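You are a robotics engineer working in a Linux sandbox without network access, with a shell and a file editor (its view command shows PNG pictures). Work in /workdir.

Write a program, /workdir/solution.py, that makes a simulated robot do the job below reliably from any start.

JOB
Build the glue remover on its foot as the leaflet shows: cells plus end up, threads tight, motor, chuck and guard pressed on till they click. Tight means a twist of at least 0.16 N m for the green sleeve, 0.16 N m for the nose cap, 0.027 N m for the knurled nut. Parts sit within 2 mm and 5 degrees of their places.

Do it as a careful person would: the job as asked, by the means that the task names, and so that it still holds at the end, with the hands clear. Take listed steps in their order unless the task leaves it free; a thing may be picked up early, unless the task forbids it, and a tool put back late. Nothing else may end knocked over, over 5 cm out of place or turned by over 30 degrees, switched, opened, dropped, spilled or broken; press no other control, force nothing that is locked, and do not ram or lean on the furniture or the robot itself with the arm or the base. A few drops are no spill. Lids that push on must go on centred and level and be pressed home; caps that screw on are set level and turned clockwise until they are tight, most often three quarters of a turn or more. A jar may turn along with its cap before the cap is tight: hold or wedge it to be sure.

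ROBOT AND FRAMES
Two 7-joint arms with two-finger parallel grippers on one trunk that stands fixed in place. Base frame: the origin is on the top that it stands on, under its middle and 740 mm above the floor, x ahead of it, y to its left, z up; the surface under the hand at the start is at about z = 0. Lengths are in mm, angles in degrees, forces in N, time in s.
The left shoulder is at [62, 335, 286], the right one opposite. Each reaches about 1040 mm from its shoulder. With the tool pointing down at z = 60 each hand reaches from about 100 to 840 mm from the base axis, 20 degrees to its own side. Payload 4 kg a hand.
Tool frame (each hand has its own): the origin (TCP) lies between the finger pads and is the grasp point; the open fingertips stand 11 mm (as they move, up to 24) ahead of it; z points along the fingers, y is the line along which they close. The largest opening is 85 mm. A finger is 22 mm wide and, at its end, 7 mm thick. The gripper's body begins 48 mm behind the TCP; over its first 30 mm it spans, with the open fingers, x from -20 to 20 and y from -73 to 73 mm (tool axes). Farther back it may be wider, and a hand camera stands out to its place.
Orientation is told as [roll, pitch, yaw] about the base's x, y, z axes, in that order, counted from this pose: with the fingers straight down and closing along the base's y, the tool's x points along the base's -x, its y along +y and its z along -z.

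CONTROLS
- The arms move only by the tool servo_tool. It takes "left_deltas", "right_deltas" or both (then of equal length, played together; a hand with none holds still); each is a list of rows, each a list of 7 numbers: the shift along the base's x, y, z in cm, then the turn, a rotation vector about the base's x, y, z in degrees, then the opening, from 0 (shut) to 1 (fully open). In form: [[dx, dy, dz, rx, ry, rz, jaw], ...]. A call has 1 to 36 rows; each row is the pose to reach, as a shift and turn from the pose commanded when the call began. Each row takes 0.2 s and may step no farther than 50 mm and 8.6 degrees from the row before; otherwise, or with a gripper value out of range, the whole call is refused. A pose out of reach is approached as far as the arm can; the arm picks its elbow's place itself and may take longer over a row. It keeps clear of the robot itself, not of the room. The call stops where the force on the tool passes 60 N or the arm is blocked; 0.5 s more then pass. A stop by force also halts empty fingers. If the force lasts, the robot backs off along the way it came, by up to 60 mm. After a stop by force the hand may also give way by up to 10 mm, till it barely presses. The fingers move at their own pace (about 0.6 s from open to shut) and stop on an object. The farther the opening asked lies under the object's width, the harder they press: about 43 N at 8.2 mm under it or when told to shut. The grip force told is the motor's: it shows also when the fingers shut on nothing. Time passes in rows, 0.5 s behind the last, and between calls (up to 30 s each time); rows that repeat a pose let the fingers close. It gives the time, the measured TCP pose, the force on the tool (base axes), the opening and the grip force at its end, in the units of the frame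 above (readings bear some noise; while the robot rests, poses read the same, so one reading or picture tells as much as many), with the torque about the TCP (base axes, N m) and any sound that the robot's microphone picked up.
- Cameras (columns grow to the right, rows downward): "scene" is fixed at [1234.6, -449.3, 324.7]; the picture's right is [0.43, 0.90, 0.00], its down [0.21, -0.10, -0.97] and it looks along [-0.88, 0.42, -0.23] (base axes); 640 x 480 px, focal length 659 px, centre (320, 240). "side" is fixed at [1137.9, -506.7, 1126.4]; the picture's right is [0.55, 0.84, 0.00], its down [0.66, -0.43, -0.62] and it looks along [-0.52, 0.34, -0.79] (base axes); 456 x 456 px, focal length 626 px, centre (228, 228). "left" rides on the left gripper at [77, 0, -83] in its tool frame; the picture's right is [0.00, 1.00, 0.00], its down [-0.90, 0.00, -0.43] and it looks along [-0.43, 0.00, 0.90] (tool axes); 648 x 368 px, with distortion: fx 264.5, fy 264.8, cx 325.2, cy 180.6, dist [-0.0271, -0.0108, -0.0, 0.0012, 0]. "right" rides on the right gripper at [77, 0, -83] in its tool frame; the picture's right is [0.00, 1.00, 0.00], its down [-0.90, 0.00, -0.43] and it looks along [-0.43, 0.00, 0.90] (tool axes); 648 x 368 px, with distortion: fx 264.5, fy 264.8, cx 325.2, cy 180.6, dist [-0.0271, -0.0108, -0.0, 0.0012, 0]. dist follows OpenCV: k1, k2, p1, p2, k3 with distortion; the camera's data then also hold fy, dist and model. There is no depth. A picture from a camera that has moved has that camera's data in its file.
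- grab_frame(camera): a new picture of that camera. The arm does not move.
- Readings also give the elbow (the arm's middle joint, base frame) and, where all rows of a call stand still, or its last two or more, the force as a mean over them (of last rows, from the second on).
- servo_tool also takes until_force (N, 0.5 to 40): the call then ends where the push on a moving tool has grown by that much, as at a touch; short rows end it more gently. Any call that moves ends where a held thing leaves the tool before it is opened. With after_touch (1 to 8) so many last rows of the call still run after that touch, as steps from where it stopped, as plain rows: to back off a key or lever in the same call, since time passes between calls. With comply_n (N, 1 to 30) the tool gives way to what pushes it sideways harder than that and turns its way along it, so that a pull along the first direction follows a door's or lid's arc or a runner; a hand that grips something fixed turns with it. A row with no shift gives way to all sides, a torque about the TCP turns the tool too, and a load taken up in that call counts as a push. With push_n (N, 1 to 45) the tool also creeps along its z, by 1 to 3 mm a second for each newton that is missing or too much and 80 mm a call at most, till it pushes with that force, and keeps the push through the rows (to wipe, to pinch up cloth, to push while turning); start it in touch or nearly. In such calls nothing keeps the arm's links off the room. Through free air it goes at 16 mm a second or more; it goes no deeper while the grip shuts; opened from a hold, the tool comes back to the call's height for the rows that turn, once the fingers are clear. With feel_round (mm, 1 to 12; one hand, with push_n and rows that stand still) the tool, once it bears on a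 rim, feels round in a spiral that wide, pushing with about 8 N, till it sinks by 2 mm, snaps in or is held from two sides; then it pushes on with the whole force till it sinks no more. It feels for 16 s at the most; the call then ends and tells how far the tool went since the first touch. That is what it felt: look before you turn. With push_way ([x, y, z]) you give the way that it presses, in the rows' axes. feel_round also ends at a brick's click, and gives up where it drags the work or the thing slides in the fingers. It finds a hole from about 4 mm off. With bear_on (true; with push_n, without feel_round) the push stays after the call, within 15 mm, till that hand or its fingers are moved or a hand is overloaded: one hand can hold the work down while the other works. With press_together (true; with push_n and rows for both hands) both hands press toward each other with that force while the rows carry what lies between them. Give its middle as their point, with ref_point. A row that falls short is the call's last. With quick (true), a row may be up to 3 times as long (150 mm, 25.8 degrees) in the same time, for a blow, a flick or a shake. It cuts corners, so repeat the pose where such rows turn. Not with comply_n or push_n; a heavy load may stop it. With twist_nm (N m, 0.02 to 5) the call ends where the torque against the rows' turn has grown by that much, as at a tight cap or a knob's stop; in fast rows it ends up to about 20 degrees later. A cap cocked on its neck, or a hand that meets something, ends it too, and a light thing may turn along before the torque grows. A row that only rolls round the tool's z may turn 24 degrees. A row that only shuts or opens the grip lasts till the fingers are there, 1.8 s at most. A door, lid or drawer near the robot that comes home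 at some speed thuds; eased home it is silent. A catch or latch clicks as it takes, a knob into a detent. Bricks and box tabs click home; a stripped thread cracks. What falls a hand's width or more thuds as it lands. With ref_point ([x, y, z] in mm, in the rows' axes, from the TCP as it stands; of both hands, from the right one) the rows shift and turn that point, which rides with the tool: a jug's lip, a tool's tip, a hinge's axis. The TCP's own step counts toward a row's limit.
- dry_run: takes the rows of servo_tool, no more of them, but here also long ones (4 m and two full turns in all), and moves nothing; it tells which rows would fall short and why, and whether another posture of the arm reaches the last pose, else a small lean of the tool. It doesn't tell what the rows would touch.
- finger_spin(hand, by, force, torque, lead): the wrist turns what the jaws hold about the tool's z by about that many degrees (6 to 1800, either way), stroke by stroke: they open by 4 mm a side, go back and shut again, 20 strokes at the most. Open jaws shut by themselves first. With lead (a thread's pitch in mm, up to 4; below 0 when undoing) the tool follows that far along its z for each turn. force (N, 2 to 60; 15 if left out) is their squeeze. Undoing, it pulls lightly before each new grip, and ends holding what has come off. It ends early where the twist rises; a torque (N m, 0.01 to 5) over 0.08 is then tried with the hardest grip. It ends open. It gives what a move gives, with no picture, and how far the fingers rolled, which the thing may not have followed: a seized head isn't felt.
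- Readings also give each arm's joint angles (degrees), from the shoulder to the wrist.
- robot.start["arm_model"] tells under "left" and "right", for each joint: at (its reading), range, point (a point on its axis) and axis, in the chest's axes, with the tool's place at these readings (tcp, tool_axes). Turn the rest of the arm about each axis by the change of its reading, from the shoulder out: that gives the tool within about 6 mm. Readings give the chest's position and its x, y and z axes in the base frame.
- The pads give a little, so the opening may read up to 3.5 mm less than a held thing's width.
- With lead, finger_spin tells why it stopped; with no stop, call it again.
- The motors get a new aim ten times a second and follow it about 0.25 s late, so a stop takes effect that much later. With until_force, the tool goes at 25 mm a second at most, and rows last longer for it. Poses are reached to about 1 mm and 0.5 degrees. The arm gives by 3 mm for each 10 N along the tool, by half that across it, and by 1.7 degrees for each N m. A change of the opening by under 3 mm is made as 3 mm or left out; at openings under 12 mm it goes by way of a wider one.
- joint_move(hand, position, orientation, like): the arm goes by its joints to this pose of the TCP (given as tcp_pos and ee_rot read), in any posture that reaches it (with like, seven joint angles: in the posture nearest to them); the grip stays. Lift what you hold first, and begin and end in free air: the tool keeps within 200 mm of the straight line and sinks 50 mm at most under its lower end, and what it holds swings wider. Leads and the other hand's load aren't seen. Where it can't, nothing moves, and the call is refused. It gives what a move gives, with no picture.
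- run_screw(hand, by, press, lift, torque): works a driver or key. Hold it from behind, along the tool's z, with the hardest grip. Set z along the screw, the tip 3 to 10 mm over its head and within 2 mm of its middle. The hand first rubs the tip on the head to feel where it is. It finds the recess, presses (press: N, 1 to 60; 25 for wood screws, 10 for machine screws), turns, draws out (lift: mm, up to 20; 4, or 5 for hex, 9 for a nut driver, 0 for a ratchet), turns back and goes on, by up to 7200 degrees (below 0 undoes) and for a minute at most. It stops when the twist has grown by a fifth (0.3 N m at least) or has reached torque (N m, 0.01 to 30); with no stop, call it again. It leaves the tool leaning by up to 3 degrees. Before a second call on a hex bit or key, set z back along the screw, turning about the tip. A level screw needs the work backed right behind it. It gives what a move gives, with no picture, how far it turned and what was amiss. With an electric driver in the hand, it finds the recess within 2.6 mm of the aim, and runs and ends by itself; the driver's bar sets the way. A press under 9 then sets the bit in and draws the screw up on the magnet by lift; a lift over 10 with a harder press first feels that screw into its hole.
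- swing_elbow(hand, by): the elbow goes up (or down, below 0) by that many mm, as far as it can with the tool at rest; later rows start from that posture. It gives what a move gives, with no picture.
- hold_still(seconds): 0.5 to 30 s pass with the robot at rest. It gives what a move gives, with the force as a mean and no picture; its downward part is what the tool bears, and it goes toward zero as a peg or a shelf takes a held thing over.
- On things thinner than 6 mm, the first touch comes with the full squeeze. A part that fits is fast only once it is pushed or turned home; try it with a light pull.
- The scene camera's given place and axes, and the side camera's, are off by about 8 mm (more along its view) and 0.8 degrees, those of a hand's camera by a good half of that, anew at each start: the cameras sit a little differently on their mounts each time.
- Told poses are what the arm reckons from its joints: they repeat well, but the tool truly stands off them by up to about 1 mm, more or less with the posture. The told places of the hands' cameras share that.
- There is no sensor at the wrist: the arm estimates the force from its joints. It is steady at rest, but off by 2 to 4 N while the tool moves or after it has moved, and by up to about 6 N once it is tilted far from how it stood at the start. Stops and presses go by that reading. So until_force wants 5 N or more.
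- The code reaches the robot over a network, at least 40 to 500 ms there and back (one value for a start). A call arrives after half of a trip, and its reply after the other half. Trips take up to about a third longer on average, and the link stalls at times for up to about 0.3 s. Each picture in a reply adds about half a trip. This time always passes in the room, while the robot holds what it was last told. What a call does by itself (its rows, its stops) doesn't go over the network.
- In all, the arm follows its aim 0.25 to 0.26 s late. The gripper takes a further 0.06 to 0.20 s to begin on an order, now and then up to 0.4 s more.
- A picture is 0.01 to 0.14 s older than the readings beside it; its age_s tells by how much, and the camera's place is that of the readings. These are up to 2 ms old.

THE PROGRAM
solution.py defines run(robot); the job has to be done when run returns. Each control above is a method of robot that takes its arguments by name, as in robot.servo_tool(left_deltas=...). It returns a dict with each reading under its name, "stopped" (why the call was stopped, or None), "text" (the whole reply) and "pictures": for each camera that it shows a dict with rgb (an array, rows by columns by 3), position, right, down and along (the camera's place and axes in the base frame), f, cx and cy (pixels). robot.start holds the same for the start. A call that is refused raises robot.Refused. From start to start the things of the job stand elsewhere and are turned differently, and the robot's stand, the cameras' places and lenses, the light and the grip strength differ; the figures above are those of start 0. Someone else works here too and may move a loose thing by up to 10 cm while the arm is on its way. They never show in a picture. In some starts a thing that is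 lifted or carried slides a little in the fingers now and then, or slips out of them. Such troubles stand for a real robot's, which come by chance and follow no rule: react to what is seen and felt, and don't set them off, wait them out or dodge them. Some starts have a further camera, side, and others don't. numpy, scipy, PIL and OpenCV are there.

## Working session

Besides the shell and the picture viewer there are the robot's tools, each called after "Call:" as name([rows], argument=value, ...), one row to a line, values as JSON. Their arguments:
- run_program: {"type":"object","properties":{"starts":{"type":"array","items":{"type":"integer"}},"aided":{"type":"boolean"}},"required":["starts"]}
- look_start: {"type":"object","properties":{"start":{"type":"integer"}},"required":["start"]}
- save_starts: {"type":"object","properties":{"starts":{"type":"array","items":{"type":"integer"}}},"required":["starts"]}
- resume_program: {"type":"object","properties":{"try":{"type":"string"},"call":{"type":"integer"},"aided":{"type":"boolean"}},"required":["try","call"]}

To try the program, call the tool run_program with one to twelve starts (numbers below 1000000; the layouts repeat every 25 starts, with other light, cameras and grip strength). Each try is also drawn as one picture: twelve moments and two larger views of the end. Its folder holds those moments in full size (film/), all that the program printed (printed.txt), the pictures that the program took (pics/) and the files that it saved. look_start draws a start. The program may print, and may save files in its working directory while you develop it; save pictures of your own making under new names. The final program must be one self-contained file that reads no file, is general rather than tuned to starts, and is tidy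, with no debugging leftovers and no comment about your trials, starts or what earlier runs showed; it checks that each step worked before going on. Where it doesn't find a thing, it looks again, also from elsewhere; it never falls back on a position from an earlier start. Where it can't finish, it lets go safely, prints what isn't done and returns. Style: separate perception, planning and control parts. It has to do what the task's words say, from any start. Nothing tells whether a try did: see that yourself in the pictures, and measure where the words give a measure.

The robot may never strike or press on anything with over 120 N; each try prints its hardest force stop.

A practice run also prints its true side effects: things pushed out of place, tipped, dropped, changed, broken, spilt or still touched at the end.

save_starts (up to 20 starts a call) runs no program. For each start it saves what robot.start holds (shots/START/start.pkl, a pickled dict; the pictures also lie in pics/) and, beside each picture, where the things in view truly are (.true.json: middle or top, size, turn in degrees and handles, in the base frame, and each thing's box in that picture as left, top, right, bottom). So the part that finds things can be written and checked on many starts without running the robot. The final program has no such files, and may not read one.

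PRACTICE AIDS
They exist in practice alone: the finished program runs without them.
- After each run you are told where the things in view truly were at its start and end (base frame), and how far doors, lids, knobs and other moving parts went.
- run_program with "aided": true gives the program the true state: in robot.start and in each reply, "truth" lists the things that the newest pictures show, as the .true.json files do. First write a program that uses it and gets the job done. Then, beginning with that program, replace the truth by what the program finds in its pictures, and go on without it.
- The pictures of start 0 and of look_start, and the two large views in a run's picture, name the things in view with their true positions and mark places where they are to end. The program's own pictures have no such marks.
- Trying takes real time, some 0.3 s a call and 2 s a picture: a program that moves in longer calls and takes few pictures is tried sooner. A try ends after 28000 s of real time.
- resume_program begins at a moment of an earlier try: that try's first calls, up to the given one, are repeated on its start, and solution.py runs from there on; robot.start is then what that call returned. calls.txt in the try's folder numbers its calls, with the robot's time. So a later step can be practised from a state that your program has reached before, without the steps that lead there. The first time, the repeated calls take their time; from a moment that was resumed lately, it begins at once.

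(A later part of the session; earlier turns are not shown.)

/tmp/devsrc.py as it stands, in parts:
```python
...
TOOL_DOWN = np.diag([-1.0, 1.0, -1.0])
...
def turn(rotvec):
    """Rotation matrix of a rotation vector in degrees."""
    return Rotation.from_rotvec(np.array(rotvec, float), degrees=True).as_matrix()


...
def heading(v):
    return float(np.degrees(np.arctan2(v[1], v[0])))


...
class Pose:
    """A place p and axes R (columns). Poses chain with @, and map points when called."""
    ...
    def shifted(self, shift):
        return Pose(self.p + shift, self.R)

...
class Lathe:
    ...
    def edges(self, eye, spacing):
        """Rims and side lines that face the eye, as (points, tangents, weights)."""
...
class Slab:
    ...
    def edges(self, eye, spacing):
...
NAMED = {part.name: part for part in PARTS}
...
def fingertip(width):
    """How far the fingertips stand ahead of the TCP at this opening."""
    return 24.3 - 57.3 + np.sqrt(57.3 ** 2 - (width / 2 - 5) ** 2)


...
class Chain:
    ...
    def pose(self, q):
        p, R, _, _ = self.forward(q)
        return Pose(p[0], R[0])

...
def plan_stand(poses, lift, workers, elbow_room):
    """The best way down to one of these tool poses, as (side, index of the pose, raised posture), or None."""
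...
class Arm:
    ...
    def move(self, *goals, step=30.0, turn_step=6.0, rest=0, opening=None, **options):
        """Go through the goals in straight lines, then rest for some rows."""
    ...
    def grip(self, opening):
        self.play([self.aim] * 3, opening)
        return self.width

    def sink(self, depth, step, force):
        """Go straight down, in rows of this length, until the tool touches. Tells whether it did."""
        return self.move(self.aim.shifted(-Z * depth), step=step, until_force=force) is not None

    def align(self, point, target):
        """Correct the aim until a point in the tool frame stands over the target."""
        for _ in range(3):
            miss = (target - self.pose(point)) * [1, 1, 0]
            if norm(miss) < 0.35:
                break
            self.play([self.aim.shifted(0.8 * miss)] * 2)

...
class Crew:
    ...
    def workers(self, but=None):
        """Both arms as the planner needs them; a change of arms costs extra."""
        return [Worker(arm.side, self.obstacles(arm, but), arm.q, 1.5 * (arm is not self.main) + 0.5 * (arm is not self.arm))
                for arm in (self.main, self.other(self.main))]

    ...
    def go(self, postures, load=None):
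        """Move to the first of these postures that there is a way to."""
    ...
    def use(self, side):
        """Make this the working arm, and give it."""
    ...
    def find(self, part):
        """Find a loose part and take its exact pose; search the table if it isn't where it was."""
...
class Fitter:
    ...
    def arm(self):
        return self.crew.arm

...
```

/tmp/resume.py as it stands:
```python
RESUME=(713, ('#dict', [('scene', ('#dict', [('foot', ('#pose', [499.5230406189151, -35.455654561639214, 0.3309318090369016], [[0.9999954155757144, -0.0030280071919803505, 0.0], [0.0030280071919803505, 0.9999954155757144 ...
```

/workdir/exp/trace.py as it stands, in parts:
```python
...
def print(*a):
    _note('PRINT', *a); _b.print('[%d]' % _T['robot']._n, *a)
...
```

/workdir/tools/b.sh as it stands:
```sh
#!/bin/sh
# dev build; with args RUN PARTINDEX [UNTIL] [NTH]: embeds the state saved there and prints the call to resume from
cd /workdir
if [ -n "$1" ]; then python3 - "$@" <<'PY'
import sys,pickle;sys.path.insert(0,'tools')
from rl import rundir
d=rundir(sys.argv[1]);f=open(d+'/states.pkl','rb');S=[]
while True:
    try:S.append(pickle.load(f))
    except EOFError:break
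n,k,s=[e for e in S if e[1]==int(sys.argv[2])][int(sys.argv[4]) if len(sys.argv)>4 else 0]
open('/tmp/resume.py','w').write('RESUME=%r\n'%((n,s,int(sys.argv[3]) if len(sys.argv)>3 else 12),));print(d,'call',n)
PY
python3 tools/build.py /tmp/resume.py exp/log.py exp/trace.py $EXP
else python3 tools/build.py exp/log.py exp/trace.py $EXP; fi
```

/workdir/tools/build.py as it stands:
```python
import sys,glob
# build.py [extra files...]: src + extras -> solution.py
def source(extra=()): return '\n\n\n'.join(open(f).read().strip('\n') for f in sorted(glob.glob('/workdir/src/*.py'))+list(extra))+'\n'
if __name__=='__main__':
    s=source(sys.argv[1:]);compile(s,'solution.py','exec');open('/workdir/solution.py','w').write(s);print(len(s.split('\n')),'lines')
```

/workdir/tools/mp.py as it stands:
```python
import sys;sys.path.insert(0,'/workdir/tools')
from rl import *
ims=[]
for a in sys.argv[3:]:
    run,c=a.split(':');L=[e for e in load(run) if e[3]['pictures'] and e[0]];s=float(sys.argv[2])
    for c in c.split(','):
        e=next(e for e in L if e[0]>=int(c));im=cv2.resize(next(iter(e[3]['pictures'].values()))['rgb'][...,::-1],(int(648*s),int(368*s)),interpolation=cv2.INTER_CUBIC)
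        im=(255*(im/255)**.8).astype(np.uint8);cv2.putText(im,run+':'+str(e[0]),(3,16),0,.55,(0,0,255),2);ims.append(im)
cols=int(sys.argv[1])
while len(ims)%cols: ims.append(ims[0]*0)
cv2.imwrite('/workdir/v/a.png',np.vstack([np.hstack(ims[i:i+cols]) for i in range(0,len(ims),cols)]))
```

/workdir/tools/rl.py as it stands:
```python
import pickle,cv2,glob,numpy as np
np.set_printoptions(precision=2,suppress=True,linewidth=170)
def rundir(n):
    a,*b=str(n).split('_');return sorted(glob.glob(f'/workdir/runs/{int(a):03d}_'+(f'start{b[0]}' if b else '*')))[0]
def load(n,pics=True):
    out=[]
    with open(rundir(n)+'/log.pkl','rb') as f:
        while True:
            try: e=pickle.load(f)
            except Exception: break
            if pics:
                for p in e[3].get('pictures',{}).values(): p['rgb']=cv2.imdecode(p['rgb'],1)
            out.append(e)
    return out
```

View /workdir/v/a.png

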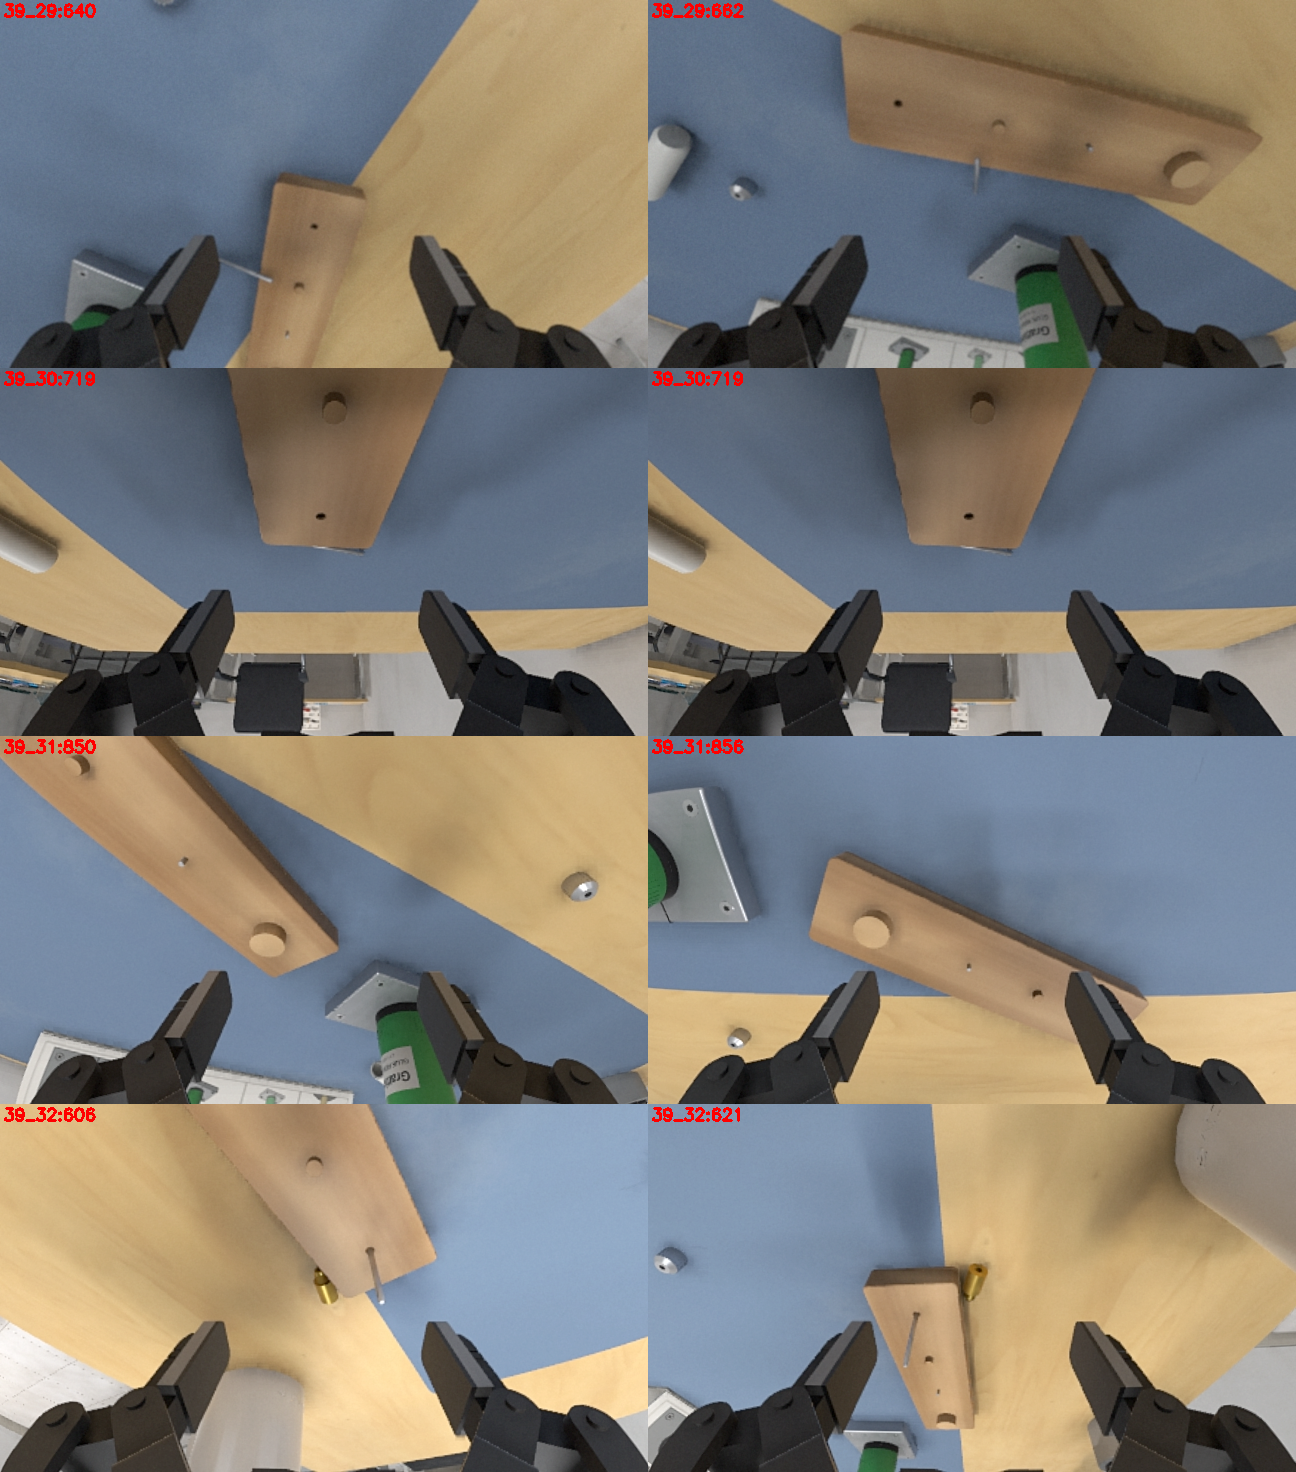

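```bash
cd /workdir; cat src/30_vision.py
```

```text
# ======================================================================================
# Perception: pictures, and fitting shapes to them
# ======================================================================================

def fingertip(width):
    """How far the fingertips stand ahead of the TCP at this opening."""
    return 24.3 - 57.3 + np.sqrt(57.3 ** 2 - (width / 2 - 5) ** 2)


def finger_boxes(width):
    """Lower and upper corners of boxes round the hand's +y half, in the tool frame."""
    tip, inner = fingertip(width), width / 2
    return np.array([[[-11.8, inner - 0.6, tip - 40], [11.8, inner + 14.5, tip + 1]],
                     [[-20, inner - 5, tip - 62], [20, inner + 34, tip - 35]],
                     [[-24, -1, -110], [24, 76, -44]]])


def tints_of(rgb):
    """log(R/G), log(B/G) and the log of the brightness of each pixel."""
    level = np.log(cv2.GaussianBlur(np.asarray(rgb, np.float32)[..., :3], (0, 0), 0.6) + 4)
    return np.dstack([level[..., 0] - level[..., 1], level[..., 2] - level[..., 1], level.mean(2)])


def mat_tint(rgb):
    """The blue mat's tint in a picture, which tells the camera's colour cast and gain."""
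    tint, pixels = np.array([-0.21, 0.2, 4.65], np.float32), tints_of(rgb)[::3, ::3].reshape(-1, 3)
    for radius in (0.16, 0.1, 0.06, 0.05):
        near = norm(pixels[:, :2] - tint[:2]) < radius
        if near.sum() > 100:
            tint = np.median(pixels[near], 0)
    return tint


class View:
    """A picture with its camera. For a hand camera, tool and width tell where the fingers are."""

    def __init__(self, picture, mount=None, tool=None, width=None, mat=None):
        axes = np.array([picture["right"], picture["down"], picture["along"]], float).T
        self.told = Pose(picture["position"], Rotation.from_matrix(axes).as_matrix())
        self.camera = self.told if mount is None else self.told @ mount
        self.focal = np.array([picture["f"], picture.get("fy", picture["f"])], float)
        self.centre = np.array([picture["cx"], picture["cy"]], float)
        self.lens = np.array(picture.get("dist", np.zeros(5)), float)
        self.rgb = np.asarray(picture["rgb"])[..., :3].astype(np.float32)
        self.size = np.array(self.rgb.shape[1::-1])
        self.tool, self.width = tool, width
        self.mat = mat_tint(self.rgb) if mat is None else mat
        self._slopes, self._densities = {}, {}

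    def _distort(self, xy):
        k1, k2, p1, p2, k3 = self.lens[:5]
        x, y = xy[..., 0], xy[..., 1]
        r2 = np.minimum(x * x + y * y, 3.0)
        gain = 1 + r2 * (k1 + r2 * (k2 + r2 * k3))
        return np.stack([x * gain + 2 * p1 * x * y + p2 * (r2 + 2 * x * x),
                         y * gain + p1 * (r2 + 2 * y * y) + 2 * p2 * x * y], -1)

    def project(self, points, camera=None):
        local = (camera or self.camera).local(points)
        return self._distort(local[..., :2] / np.maximum(local[..., 2:], 1.0)) * self.focal + self.centre

    def rays(self, pixels):
        seen = (np.asarray(pixels, float) - self.centre) / self.focal
        xy = seen.copy()
        for _ in range(8):
            xy += seen - self._distort(xy)
        return unit(np.concatenate([xy, np.ones_like(xy[..., :1])], -1) @ self.camera.R.T)

    def at_height(self, pixels, z):
        rays = self.rays(pixels)
        return self.camera.p + rays * ((z - self.camera.p[2]) / np.minimum(rays[..., 2:], -1e-3))

    def jacobian(self, points):
        """Pixels per mm of shift, for each point: (n, 2, 3)."""
        here = self.project(points)
        return np.stack([self.project(points + 0.1 * e) - here for e in np.eye(3)], -1) / 0.1

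    def scale(self, point):
        """Pixels per mm at a point."""
        return self.focal[0] / np.maximum(self.camera.local(point)[..., 2], 1.0)

    def sees(self, points, border=4):
        """Which points lie in the picture and aren't behind the hand."""
        pixels = self.project(points)
        seen = ((pixels > border) & (pixels < self.size - 1 - border)).all(-1) & (self.camera.local(points)[:, 2] > 20)
        if self.tool is not None:
            eye = self.tool.local(self.camera.p)
            for mirror in ([1, 1, 1], [1, -1, 1]):
                ray = (self.tool.local(points) - eye) * mirror
                ray[np.abs(ray) < 1e-6] = 1e-6
                cuts = (finger_boxes(self.width)[:, :, None] - eye * mirror) / ray
                enter, leave = cuts.min(1).max(-1), cuts.max(1).min(-1)
                seen &= ~((enter < leave) & (enter < 1) & (leave > 0)).any(0)
        return seen

    def uncovered(self, things):
        """A mask of the pixels that show neither the hand nor these things."""
        grid = np.dstack(np.meshgrid(*(np.arange(1.5, n, 4) for n in self.size)))
        mask = self.sees(self.camera.p + 300 * self.rays(grid.reshape(-1, 2)), 0).reshape(grid.shape[:2])
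        mask = cv2.resize(mask.astype(np.uint8), tuple(self.size), interpolation=cv2.INTER_NEAREST)
        for shape, pose in things:
            local = self.camera.local(pose(shape.points))
            ahead = local[:, 2] > 0.4 * norm(local)
            if ahead.sum() > 2:
                hull = cv2.convexHull(np.round(self.project(pose(shape.points[ahead]))).astype(np.int32))
                cv2.fillConvexPoly(mask, hull, 0)
                cv2.polylines(mask, [hull], True, 0, 3)
        return mask.astype(np.float32)

    def _density(self, colour):
        """How likely each pixel's tint is for a colour, and a level under which it hardly is."""
        if colour not in self._densities:
            tints, rows = tints_of(self.rgb) - self.mat, np.array(TINTS[colour], np.float32)
            peaks = rows[:, 6] / rows[:, 3:6].prod(1)
            density = sum(peak * np.exp(-0.5 * (((tints - row[:3]) / row[3:6]) ** 2).sum(-1))
                          for peak, row in zip(peaks, rows))
            self._densities[colour] = density, 0.012 * (rows[:, 6] @ peaks)
        return self._densities[colour]

    def likeness(self, colour):
        """For each pixel, the odds (0 to 1) that it shows this colour and not the ground."""
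        density, floor = self._density(colour)
        return density / (density + floor + sum(self._density(other)[0] for other in GROUND if other != colour))

    def bareness(self):
        """For each pixel, the odds that it shows the ground."""
        density = sum(self._density(colour)[0] for colour in GROUND)
        return density / (density + 3.0)

    def slopes(self, blur=0.0):
        """Edge strength (0 to 1) times the cosine and sine of twice the edge's normal angle."""
        if blur not in self._slopes:
            if blur:
                self._slopes[blur] = cv2.GaussianBlur(self.slopes(), (0, 0), blur)
            else:
                level = cv2.GaussianBlur(np.log(self.rgb + 18), (0, 0), 0.7)
                grey = level.mean(2, keepdims=True)
                level = 2.0 * (level - grey) + 0.6 * grey
                gx, gy = (cv2.Scharr(level, -1, *d) / 32 for d in ((1, 0), (0, 1)))
                field = np.dstack([(gx * gx - gy * gy).sum(2), 2 * (gx * gy).sum(2)])
                size = np.sqrt(norm(field)) + 1e-6
                ridge = (size / cv2.dilate(size, np.ones((3, 3), np.uint8))) ** 2
                self._slopes[0.0] = field * (ridge / (size * size + 0.035 ** 2))[..., None]
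        return self._slopes[blur]


def sample(image, pixels):
    """Bilinear look-up; pixels has the shape (n, m, 2)."""
    return cv2.remap(image, pixels.astype(np.float32), None, cv2.INTER_LINEAR, borderMode=cv2.BORDER_CONSTANT)


def unhidden(view, points, others):
    seen = view.sees(points)
    for shape, pose in others:
        seen &= ~shape.hides(pose.local(points), pose.local(view.camera.p))
    return seen


def outline_in(view, shape, pose, others=()):
    """The shape's visible edges: points, pixels, normals in the picture and weights."""
    points, tangents, weights = shape.outline(pose.local(view.camera.p))
    points, tangents = pose(points), tangents @ pose.R.T
    seen = unhidden(view, points, others) & (points[:, 2] > -0.5)
    points, tangents, weights = points[seen], tangents[seen], weights[seen]
    pixels = view.project(points)
    along = (view.project(points + 0.1 * tangents) - pixels) / 0.1
    return points, pixels, unit(along) @ [[0, 1], [-1, 0]], weights * norm(along)


def edge_support(view, pixels, normals, blur=0.0):
    """How well edges in the picture agree with these normals; pixels has the shape (n, m, 2)."""
    double = np.stack([normals[:, 0] ** 2 - normals[:, 1] ** 2, 2 * normals[:, 0] * normals[:, 1]], -1)
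    return (sample(view.slopes(blur), pixels) * double[:, None]).sum(-1)


def edge_score(views, shape, pose, others=()):
    got = total = 0.0
    for view in views:
        _, pixels, normals, weights = outline_in(view, shape, pose, others)
        if len(pixels):
            near = pixels[:, None] + np.array([-0.5, 0, 0.5])[:, None] * normals[:, None]
            got += weights @ edge_support(view, near, normals).max(1)
            total += weights.sum()
    return got / (total + 10.0)


def colour_score(views, shape, pose, others=()):
    got = total = 0.0
    for view in views:
        points, colours, weights = shape.skin(pose.local(view.camera.p))
        points = pose(points)
        weights = weights * unhidden(view, points, others) * view.scale(points)
        for colour in set(colours[weights > 0]) - {COLOURS.index("any")}:
            own = colours == colour
            got += weights[own] @ sample(view.likeness(COLOURS[colour]), view.project(points[own])[None])[0]
            total += weights[own].sum()
    return got / (total + 1e-6)


def bare_share(views, points, others=()):
    """The share of these points at which the pictures show the ground."""
    got, total = 0.0, 1e-6
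    for view in views:
        seen = unhidden(view, points, others)
        got += sample(view.bareness(), view.project(points)[None])[0] @ seen
        total += seen.sum()
    return got / total


def surround_score(views, shape, pose, others=()):
    """The share of bare ground just outside a thing's silhouette."""
    got, total = 4.0, 5.0
    others = [thing for thing in others if thing[0] not in (BLOCK, PEDESTAL)]
    for view in views:
        pixels = view.project(pose(shape.points))
        hull = cv2.convexHull(pixels.astype(np.float32))[:, 0]
        edges = np.roll(hull, -1, 0) - hull
        lengths = np.r_[0, np.cumsum(norm(edges))]
        ticks = np.linspace(0, lengths[-1], 48, endpoint=False)
        k = np.searchsorted(lengths, ticks, "right") - 1
        ring = hull[k] + unit(edges[k]) * (ticks - lengths[k])[:, None] \
            + unit(edges[k]) @ [[0, -1], [1, 0]] * (2.5 + 1.5 * view.scale(pose.p))
        seen = unhidden(view, view.at_height(ring, 1.0), others)
        got += sample(view.bareness(), ring[None])[0] @ seen
        total += seen.sum()
    return got / total


def agreement(views, shape, pose, shifts, others, blur):
    """For each shift of a pose, how well edges and colours agree with the pictures."""
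    score = np.zeros(len(shifts))
    for view in views:
        middle = pose(shape.middle)
        moves = (view.project(middle + shifts) - view.project(middle)).astype(np.float32)
        points, pixels, normals, weights = outline_in(view, shape, pose, others)
        if len(points):
            score += (0.5 + blur) * weights @ edge_support(view, pixels[:, None] + moves, normals, blur) / weights.sum()
        points, colours, weights = shape.skin(pose.local(view.camera.p))
        weights = weights * unhidden(view, pose(points), others)
        for colour in set(colours[weights > 0]) - {COLOURS.index("any")}:
            own = np.flatnonzero(colours == colour)[::3]
            moved = view.project(pose(points[own]))[:, None] + moves
            score += weights[own] @ sample(view.likeness(COLOURS[colour]), moved) * 3 / weights.sum()
    return score


def seek(views, shape, pose, span, turns=(0,), others=(), axes=np.eye(3), steps=13):
    """Slide a pose along the first two axes, and turn it about the third, to where edges and colours agree."""
    ticks = np.linspace(-span, span, steps)
    shifts = np.array(list(itertools.product(ticks, ticks, [0]))) @ axes.T
    options = []
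    for angle in turns:
        turned = pose.turned(turn(axes[:, 2] * angle), pose(shape.middle))
        score = agreement(views, shape, turned, shifts, others, 1.5) - 0.01 * norm(shifts) / span
        options.append((score.max(), turned.shifted(shifts[score.argmax()])))
    return max(options, key=lambda option: option[0])[1]


def seek_freely(views, shape, middle, span, others, count=10):
    """The likeliest poses of a thing at any slope whose middle is within span of this point."""
    shifts = np.array(list(itertools.product(np.linspace(-span, span, 9), repeat=3)))
    options = []
    for slope in np.linspace(0, 180, 10):
        for yaw in np.linspace(0, 360, int(np.sin(np.radians(slope)) * 15) + 1, endpoint=False):
            R = turn(Z * yaw) @ turn(Y * slope)
            pose = Pose(middle - R @ shape.middle, R)
            score = agreement(views, shape, pose, shifts, others, 2.5) - 9 * (pose(shape.points)[:, 2].min() + shifts[:, 2] < -4)
            options.append((score.max(), pose.shifted(shifts[score.argmax()])))
    return [pose for _, pose in sorted(options, key=lambda option: -option[0])[:count]]


def nearest_edges(view, pixels, normals, reach):
    """For each pixel, the offset along its normal of the likeliest edge, and that edge's strength."""
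    step = 0.5
    offsets = np.arange(-reach - 1, reach + 1.01, step)
    tangents = normals @ [[0, 1], [-1, 0]]
    line = pixels[:, None] + offsets[:, None] * normals[:, None]
    colour = sum(sample(view.rgb, line + side * tangents[:, None]) for side in (-0.7, 0, 0.7)) / 3
    slope = norm(colour[:, 2:] - colour[:, :-2]) / (np.sqrt(colour[:, 1:-1].mean((1, 2)))[:, None] + 4)
    slope = gaussian_filter1d(slope, 0.8, axis=1, mode="nearest")
    mid, low, high, offsets = slope[:, 1:-1], slope[:, :-2], slope[:, 2:], offsets[2:-2]
    strength = mid * mid / (mid * mid + 0.7 ** 2) * ((mid >= low) & (mid > high))
    best = (strength * np.sqrt(mid) * np.exp(-(offsets / reach) ** 2)).argmax(1)
    rows = np.arange(len(best))
    mid, low, high = mid[rows, best], low[rows, best], high[rows, best]
    return offsets[best] + step * (0.5 * (high - low) / np.maximum(2 * mid - low - high, 1e-6)).clip(-1, 1), \
        strength[rows, best]


def refine(views, shape, pose, freedom, axes=np.eye(3), others=(), reaches=(4, 3, 2, 2, 1.5, 1.5)):
    """Fit a shape's pose to edges. freedom gives how far it may be expected to shift (3 values)
    and turn (3 values), along the given axes, about its middle. Its size may be a little off."""
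    prior, firmness = pose, 1 / np.maximum(np.r_[freedom, 0.007], 1e-3) ** 2
    for reach in reaches:
        middle = pose(shape.middle)
        rows, misses, weights = [], [], []
        for view in views:
            points, pixels, normals, weight = outline_in(view, shape, pose, others)
            if len(points):
                offset, strength = nearest_edges(view, pixels, normals, reach)
                pull = np.einsum("ni,nij->nj", normals, view.jacobian(points))
                rows.append(np.c_[pull @ axes, np.radians(np.cross(points - middle, pull)) @ axes,
                                  (pull * (points - middle)).sum(1)])
                misses.append(offset)
                weights.append(weight * strength / 8)
        if not rows:
            break
        rows, misses, weights = np.vstack(rows), np.concatenate(misses), np.concatenate(weights)
        drift = np.r_[(middle - prior(shape.middle)) @ axes, rotvec(pose.R @ prior.R.T) @ axes, 0]
        step = np.zeros(7)
        for width in reach * np.array([1.0, 0.6, 0.4, 0.3]):
            trust = weights / (1 + ((misses - rows @ step) / width) ** 2) ** 2 / 0.3 ** 2
            step = np.linalg.solve((rows.T * trust) @ rows + np.diag(firmness),
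                                   (rows.T * trust) @ misses - firmness * drift)
        pose = pose.turned(turn(axes @ step[3:6]), middle).shifted(axes @ step[:3])
    return pose
```

```bash
cd /workdir; sed -n 1,150p src/35_search.py; sed -n 128,182p src/20_shapes.py
```

```text
# ======================================================================================
# Perception: searching the table for things
# ======================================================================================

GRAIN = 2.0


def plan_grid(frame, low, high):
    """A grid of points on the table, between two corners given in a frame."""
    x, y = np.meshgrid(*(np.arange(a, b, GRAIN) for a, b in zip(low, high)))
    return frame(np.dstack([x, y, 0 * x]))


def plan_evidence(views, masks, colours, points):
    """How much the pictures show these colours at each point of a grid."""
    got, total = np.zeros(points.shape[:2], np.float32), 1e-2
    for view, mask in zip(views, masks):
        pixels, local = view.project(points), view.camera.local(points)
        weight = sample(mask, pixels) * (local[..., 2] > 0.5 * norm(local)) * (view.focal[0] / norm(local)) ** 2
        got += weight * sample(np.max([view.likeness(colour) for colour in colours], 0), pixels)
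        total = total + weight
    return got / total


def footprint(points):
    """A filter that answers to a patch in the form of these points, with nothing round it."""
    half = int(norm(points[:, :2]).max() / GRAIN) + 6
    fine = np.zeros((8 * half + 4, 8 * half + 4), np.uint8)
    for x, y in np.round(points[:, :2] * 4 / GRAIN + 4 * half + 1.5).astype(int):
        fine[y, x] = 1
    gap = int(np.clip(half, 9, 31)) // 2 * 2 + 1
    fine = cv2.morphologyEx(fine, cv2.MORPH_CLOSE, np.ones((gap, gap), np.uint8))
    ring = cv2.dilate(fine, cv2.getStructuringElement(cv2.MORPH_ELLIPSE, (33, 33))) - fine
    return cv2.resize((fine / fine.sum() - 0.8 * ring / ring.sum()).astype(np.float32) * 16, None, fx=0.25, fy=0.25,
                      interpolation=cv2.INTER_AREA)


def patches(layers, grid, yaws, count):
    """The likeliest places and yaws of a thing. Each layer is a plan of evidence and the points that it should show."""
    answers = np.array([sum(cv2.filter2D(evidence, -1, footprint(points @ turn(Z * yaw).T),
                                         borderType=cv2.BORDER_REPLICATE) for evidence, points in layers) for yaw in yaws])
    best, found = answers.max(0), []
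    for _ in range(count):
        row, col = np.unravel_index(best.argmax(), best.shape)
        if best[row, col] < 0.12:
            break
        found.append((grid[row, col], heading(grid[0, 1] - grid[0, 0]) + yaws[answers[:, row, col].argmax()]))
        cv2.circle(best, (int(col), int(row)), int(norm(layers[0][1][:, :2]).max() / GRAIN) + 3, 0, -1)
    return found


def best_views(views, shape, pose, others=(), count=3):
    """The views that show most of a thing, and largest."""
    points = pose(shape.points[::max(1, len(shape.points) // 40)])
    shown = np.array([unhidden(view, points, others).mean() for view in views])
    worth = shown ** 2 * [view.scale(pose.p) for view in views]
    return [views[k] for k in np.argsort(-worth)[:count] if shown[k] > 0.4 and worth[k] > 0.4 * worth.max()]


def rating(views, shape, pose, others=()):
    """How well the pictures agree with a thing at this pose, from 0 to 1."""
    return max(edge_score(views, shape, pose, others), 0.0) * colour_score(views, shape, pose, others) ** 0.5


def settle(views, shape, pose, freedom, others=()):
    """Fit a guessed pose to the views that show it best. Gives its rating and the pose."""
    views = best_views(views, shape, pose, others)
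    pose = refine(views, shape, pose, freedom, others=others, reaches=(5, 3.5, 2.5, 2, 1.5))
    return rating(views, shape, pose, others), pose


def search_foot(view, grid):
    """The foot's rating and pose, but for a half turn."""
    mask = view.uncovered([])
    layers = [(plan_evidence([view], [mask], ("metal", "black"), grid + Z * PLATE_TOP), FOOT.points),
              (plan_evidence([view], [mask], ("black",), grid + Z * 24), FOOT.points[FOOT.points[:, 2] > 20])]
    fits = [settle([view], FOOT, upright(p, yaw), [12, 12, 0, 0, 0, 5])
            for p, yaw in patches(layers, grid, np.arange(0, 180, 6), 4)]
    return max(fits, key=lambda fit: fit[0], default=(0.0, None))


def fit_foot_freely(view, expected, others):
    """The foot's rating and pose in a close picture from a camera whose place is still unsure."""
    guesses = [expected]
    _, found = search_foot(view, plan_grid(expected, (-150, -150), (150, 150)))
    if found is not None:
        found = upright(found.p, expected.yaw + wrap(found.yaw - expected.yaw, 180))
        guesses += [found.shifted(unit(found.p - view.camera.p) * depth) for depth in range(-24, 25, 8)]
    return max((settle([view], FOOT, guess, [8, 8, 8, 1, 1, 3], others) for guess in guesses), key=lambda fit: fit[0])


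def facing_mat(views, foot):
    """The foot's pose turned so that its y points across the wide part of the mat."""
    def mat_behind(frame):
        grid = plan_grid(frame, (-400, 125), (400, 200))
        return plan_evidence(views, [view.uncovered([]) for view in views], ("mat",), grid).mean()

    return max((foot, foot.turned(turn(Z * 180))), key=mat_behind)


def search_leaflet(views, foot):
    """The leaflet's rating and pose, from the line where it meets the mat behind the foot."""
    grid = plan_grid(foot, (-480, 40), (480, 400))
    mat = plan_evidence(views, [view.uncovered([]) for view in views], ("mat",), grid)
    paper = plan_evidence(views, [view.uncovered([]) for view in views], ("white", "metal"), grid + Z * 10)
    along, across = np.meshgrid(np.arange(-130, 131) * GRAIN, np.arange(-80, 81) * GRAIN)
    best = []
    for yaw in range(-30, 31, 2):
        x, y, _ = np.moveaxis(np.dstack([along, across, 0 * along]) @ turn(Z * yaw), -1, 0)
        front, face = (np.abs(x) < 210) & (y < 0) & (y > -25), (np.abs(x) < 210) & (y > 4) & (y < 30)
        answer = sum(cv2.filter2D(plan, -1, (strip / strip.sum()).astype(np.float32), borderType=cv2.BORDER_CONSTANT)
                     for plan, strip in ((mat, front), (paper, face)))
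        at = np.unravel_index(answer.argmax(), answer.shape)
        best.append((answer[at], upright(grid[at], foot.yaw + yaw) @ Pose(-Y * LEAFLET.low[1])))
    answer, pose = max(best, key=lambda found: found[0])
    return answer / 2, refine(views, LEAFLET, pose, [25, 8, 0, 0, 0, 2], foot.R, reaches=(14, 10, 7, 5))


def screw_pixels(view, foot, others):
    """The dark sockets of the foot's screws in a picture, as (index, pixel)."""
    grey, found = np.log(view.rgb.mean(2) + 10), []
    for index, screw in enumerate(foot(SCREWS)):
        if unhidden(view, screw + 6 * np.array([X, Y, -X, -Y]), others).all():
            size, guess = view.scale(screw), view.project(screw)
            dip = cv2.GaussianBlur(grey, (0, 0), 1.7 * size) - cv2.GaussianBlur(grey, (0, 0), 0.9 * size)
            offsets = np.dstack(np.meshgrid(*[np.linspace(-2.5, 2.5, 101) * size] * 2))
            depth = cv2.remap(dip, (guess + offsets).astype(np.float32), None, cv2.INTER_CUBIC)
            if depth.max() > 0.04:
                weight = np.maximum(depth - 0.7 * depth.max(), 0)
                found.append((index, guess + (offsets * weight[..., None]).sum((0, 1)) / weight.sum()))
    return found


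def solve_mount(sightings, foot):
    """How a hand's camera sits off its told place, and the foot's pose, from sightings of the screws
    as (view, index, pixel). Also gives the typical miss in pixels."""
    def unpack(x):
        return Pose(x[:3], turn(x[3:6])), upright(np.r_[foot.p[:2], MAT_TOP] + x[6:9], foot.yaw + x[9])

    def misses(x):
        mount, place = unpack(x)
        return np.concatenate([view.project(place(SCREWS[index]), view.told @ mount) - pixel
                               for view, index, pixel in sightings])

    expected = np.array([6, 6, 6, 0.5, 0.5, 0.5, 30, 30, 0.15, 5])
    x = np.zeros(10)
    for width in (3.0, 0.6):
        x = least_squares(lambda x: np.r_[misses(x), 0.4 * x / expected], x, loss="soft_l1", f_scale=width).x
    return *unpack(x), float(np.median(np.abs(misses(x))))

        self.march = np.linspace(0, 1, int(np.clip(2 * self.reach, 40, 100)))

    def contains(self, points):
        return np.any([solid.contains(points) for solid in self.solids], 0)

    def hides(self, points, eye):
        """Which points this shape hides from the eye."""
        sight = unit(eye - points)
        nearest = ((self.middle - points) * sight).sum(1)
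        passing = np.flatnonzero(norm(points + nearest[:, None] * sight - self.middle) < self.reach)
        first = np.maximum(nearest[passing] - self.reach, 0.7)[:, None]
        steps = first + self.march * np.maximum(nearest[passing, None] + self.reach - first, 0)
        hidden = np.zeros(len(points), bool)
        hidden[passing] = self.contains(points[passing, None] + sight[passing, None] * steps[..., None]).any(1)
        return hidden

    def outline(self, eye):
        """Edges seen from the eye: points, tangents and weights, in the shape's frame."""
        found = [edge for solid in self.solids for edge in solid.edges(eye, self.spacing)]
        for x, y, z, r, weight, facing in self.marks:
            if (eye[2] - z) * facing > 0:
                count = int(np.clip(6 * r, 12, 40)) // 2 * 2
                angle = np.arange(count) * 2 * np.pi / count
                out = np.stack([np.cos(angle), np.sin(angle), 0 * angle], 1)
                found.append(([x, y, z] + r * out, np.cross(Z, out), np.full(count, weight * 2 * np.pi * r / count)))
        points, tangents, weights = (np.concatenate([f[k] for f in found]) for k in range(3))
        keep = weights > 0.01
        keep[keep] = ~self.hides(points[keep], eye)
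        return points[keep], tangents[keep], weights[keep]

    def skin(self, eye):
        """Surface samples seen from the eye: points, colours and weights."""
        facing = (self.normals * unit(eye - self.points)).sum(1)
        keep = facing > 0.35
        keep[keep] = ~self.hides(self.points[keep], eye)
        return self.points[keep], self.colours[keep], (self.areas * facing)[keep]


class Group:
    """Shapes at fixed poses, to be fitted as one."""

    def __init__(self, members):
        self.members, self.middle = members, members[-1][1](members[-1][0].middle)

    def outline(self, eye):
        found = []
        for member in self.members:
            shape, pose = member
            points, tangents, weights = shape.outline(pose.local(eye))
            points = pose(points)
            for other in self.members:
                if other is not member:
                    weights = weights * ~other[0].hides(other[1].local(points), other[1].local(eye))
            found.append((points[weights > 0], tangents[weights > 0] @ pose.R.T, weights[weights > 0]))
        return (np.concatenate([f[k] for f in found]) for k in range(3))
```

```bash
cd /workdir
cat > exp/f3.py <<'EOF'
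def tru(job,name):
    o=job.robot.grab_frame(camera=job.crew.arm.side)
    return next(({k:t[k] for k in('centre','tilt','yaw')} for t in o['truth'] if name in t['name']),None)
def experiment(job):
    c,s,f=job.crew,job.scene,job.fitter;part=NAMED['steel rod']
    for kind,lean in(('end',0),('end',0),('end',20),('end',35),('side',15),('side',30),('side',45),('side',30),('side',8),('end',35)):
        c.find(part);P=s.loose[part];mid=P(Z*25);h=heading(P.axis);width=50 if kind=='end' else 3
        poses=[]
        for k,sg in itertools.product((0,180),(1,-1)):
            R=turn(Z*(h+k+90*(kind=='end')))@turn(Y*lean*sg)@TOOL_DOWN
            low=max((1,-1),key=lambda e:-e*R[2,0]);x=low*(9.5 if lean else 0)
            corner=R@[low*11,0,fingertip(width)];p=mid-R@[x,0,fingertip(width)];p[2]=0.3-corner[2];poses.append(Pose(p,R))
        ch=plan_stand(poses,60,c.workers(part),40)
        if ch is None: print(kind,lean,'no plan');continue
        a=c.use(ch[0]);T=poses[ch[1]];c.go([ch[2]]);a.grip(width+10)
        a.move(T.shifted(Z*8),step=8,rest=1);a.align(np.zeros(3),T.p);a.sink(16,.8,5);z=a.pose.p[2];a.grip(0)
        w,z3=a.width,a.pose.p[2];a.move(a.aim.shifted(Z*12),step=2);a.move(a.aim.shifted(Z*20),step=10,rest=10)
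        print(kind,lean,'z plan %.1f %.1f %.1f w %.1f %.1f'%(T.p[2],z,z3,w,a.width),tru(job,'steel'))
        if a.width>1: a.move(a.aim.shifted(-Z*26),step=8);a.sink(20,1,5)
        a.grip(width+10);a.move(a.aim.shifted(Z*30))
EOF
EXP=exp/f3.py tools/b.sh 39_27 9 12 2
```

```text
/workdir/runs/039_start27 call 713
2730 lines
```

Call:
resume_program(try="039_start27", call=713, aided=true)

```text
start 27: the program ran to its end; ended at 2511 s after 201 calls; force stops 0; side effects: none; picture: runs/041_start27/film.png
truly, at the start (base frame, mm): purple cell middle [402.0, -129.0, 18.0], turned 99.0 degrees; purple cell middle [165.0, -38.0, 18.0], turned -143.0 degrees; contact bridge middle [468.0, 75.0, 8.0], turned 134.0 degrees; round board middle [644.0, -23.0, 27.0], turned -5.0 degrees; motor cup middle [175.0, 101.0, 8.0], turned 144.0 degrees; steel rod middle [803.0, -36.0, 28.0], turned -5.0 degrees; silver motor middle [591.0, 95.0, 14.0], turned -25.0 degrees; green sleeve middle [337.0, -33.0, 23.0], turned -11.0 degrees; nose cap middle [587.0, -256.0, 10.0], turned -84.0 degrees; brass chuck middle [540.0, -165.0, 6.0], turned -144.0 degrees; knurled nut middle [798.0, -147.0, 6.0], turned 139.0 degrees; rod guard middle [551.0, 17.0, 10.0], turned 82.0 degrees; leaflet middle [604.0, 247.0, 133.0], turned 1.0 degrees; parts block middle [719.0, -29.0, 13.0], turned -5.0 degrees
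truly, at the end (base frame, mm): steel rod middle [668.0, 41.0, 1.0], turned 87.0 degrees; green sleeve middle [500.0, -35.0, 61.0], turned -179.0 degrees; nose cap middle [500.0, -35.0, 104.0], turned -63.0 degrees; brass chuck middle [500.0, -35.0, 126.0], turned -37.0 degrees; knurled nut middle [798.0, -147.0, 6.0], turned 139.0 degrees; rod guard middle [587.0, 71.0, 10.0], turned 86.0 degrees
[732] end 0 z plan 21.0 33.9 39.5 w 0.0 0.0 {'centre': [622.0, 24.0, 1.0], 'tilt': 90, 'yaw': -108.0}
[753] end 0 z plan 21.0 33.5 39.6 w 0.0 0.0 {'centre': [622.0, 24.0, 1.0], 'tilt': 90, 'yaw': -108.0}
[774] end 20 z plan 23.5 24.1 27.1 w 0.0 0.0 {'centre': [623.0, 28.0, 1.0], 'tilt': 90, 'yaw': -108.0}
[792] end 35 z plan 23.6 23.7 25.7 w 0.0 0.0 {'centre': [634.0, 35.0, 1.0], 'tilt': 90, 'yaw': -108.0}
[811] side 15 z plan 26.5 26.3 26.2 w 2.5 2.5 {'centre': [634.0, 34.0, 33.0], 'tilt': 90, 'yaw': -108.0}
[831] side 30 z plan 26.8 26.4 26.4 w 2.8 2.8 {'centre': [641.0, 50.0, 33.0], 'tilt': 90, 'yaw': 82.0}
[851] side 45 z plan 25.2 25.0 24.9 w 2.8 2.8 {'centre': [641.0, 50.0, 33.0], 'tilt': 90, 'yaw': 82.0}
[871] side 30 z plan 26.8 26.3 26.4 w 2.5 0.0 {'centre': [644.0, 34.0, 1.0], 'tilt': 90, 'yaw': 86.0}
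[890] side 8 z plan 25.8 25.2 27.6 w 0.0 0.0 {'centre': [644.0, 33.0, 1.0], 'tilt': 90, 'yaw': 85.0}
[910] end 35 z plan 23.6 21.6 25.5 w 0.0 0.0 {'centre': [668.0, 41.0, 1.0], 'tilt': 90, 'yaw': 87.0}
[914] Not built: steel rod, knurled nut, rod guard
clock 2510 calls 914 cpu 38
```

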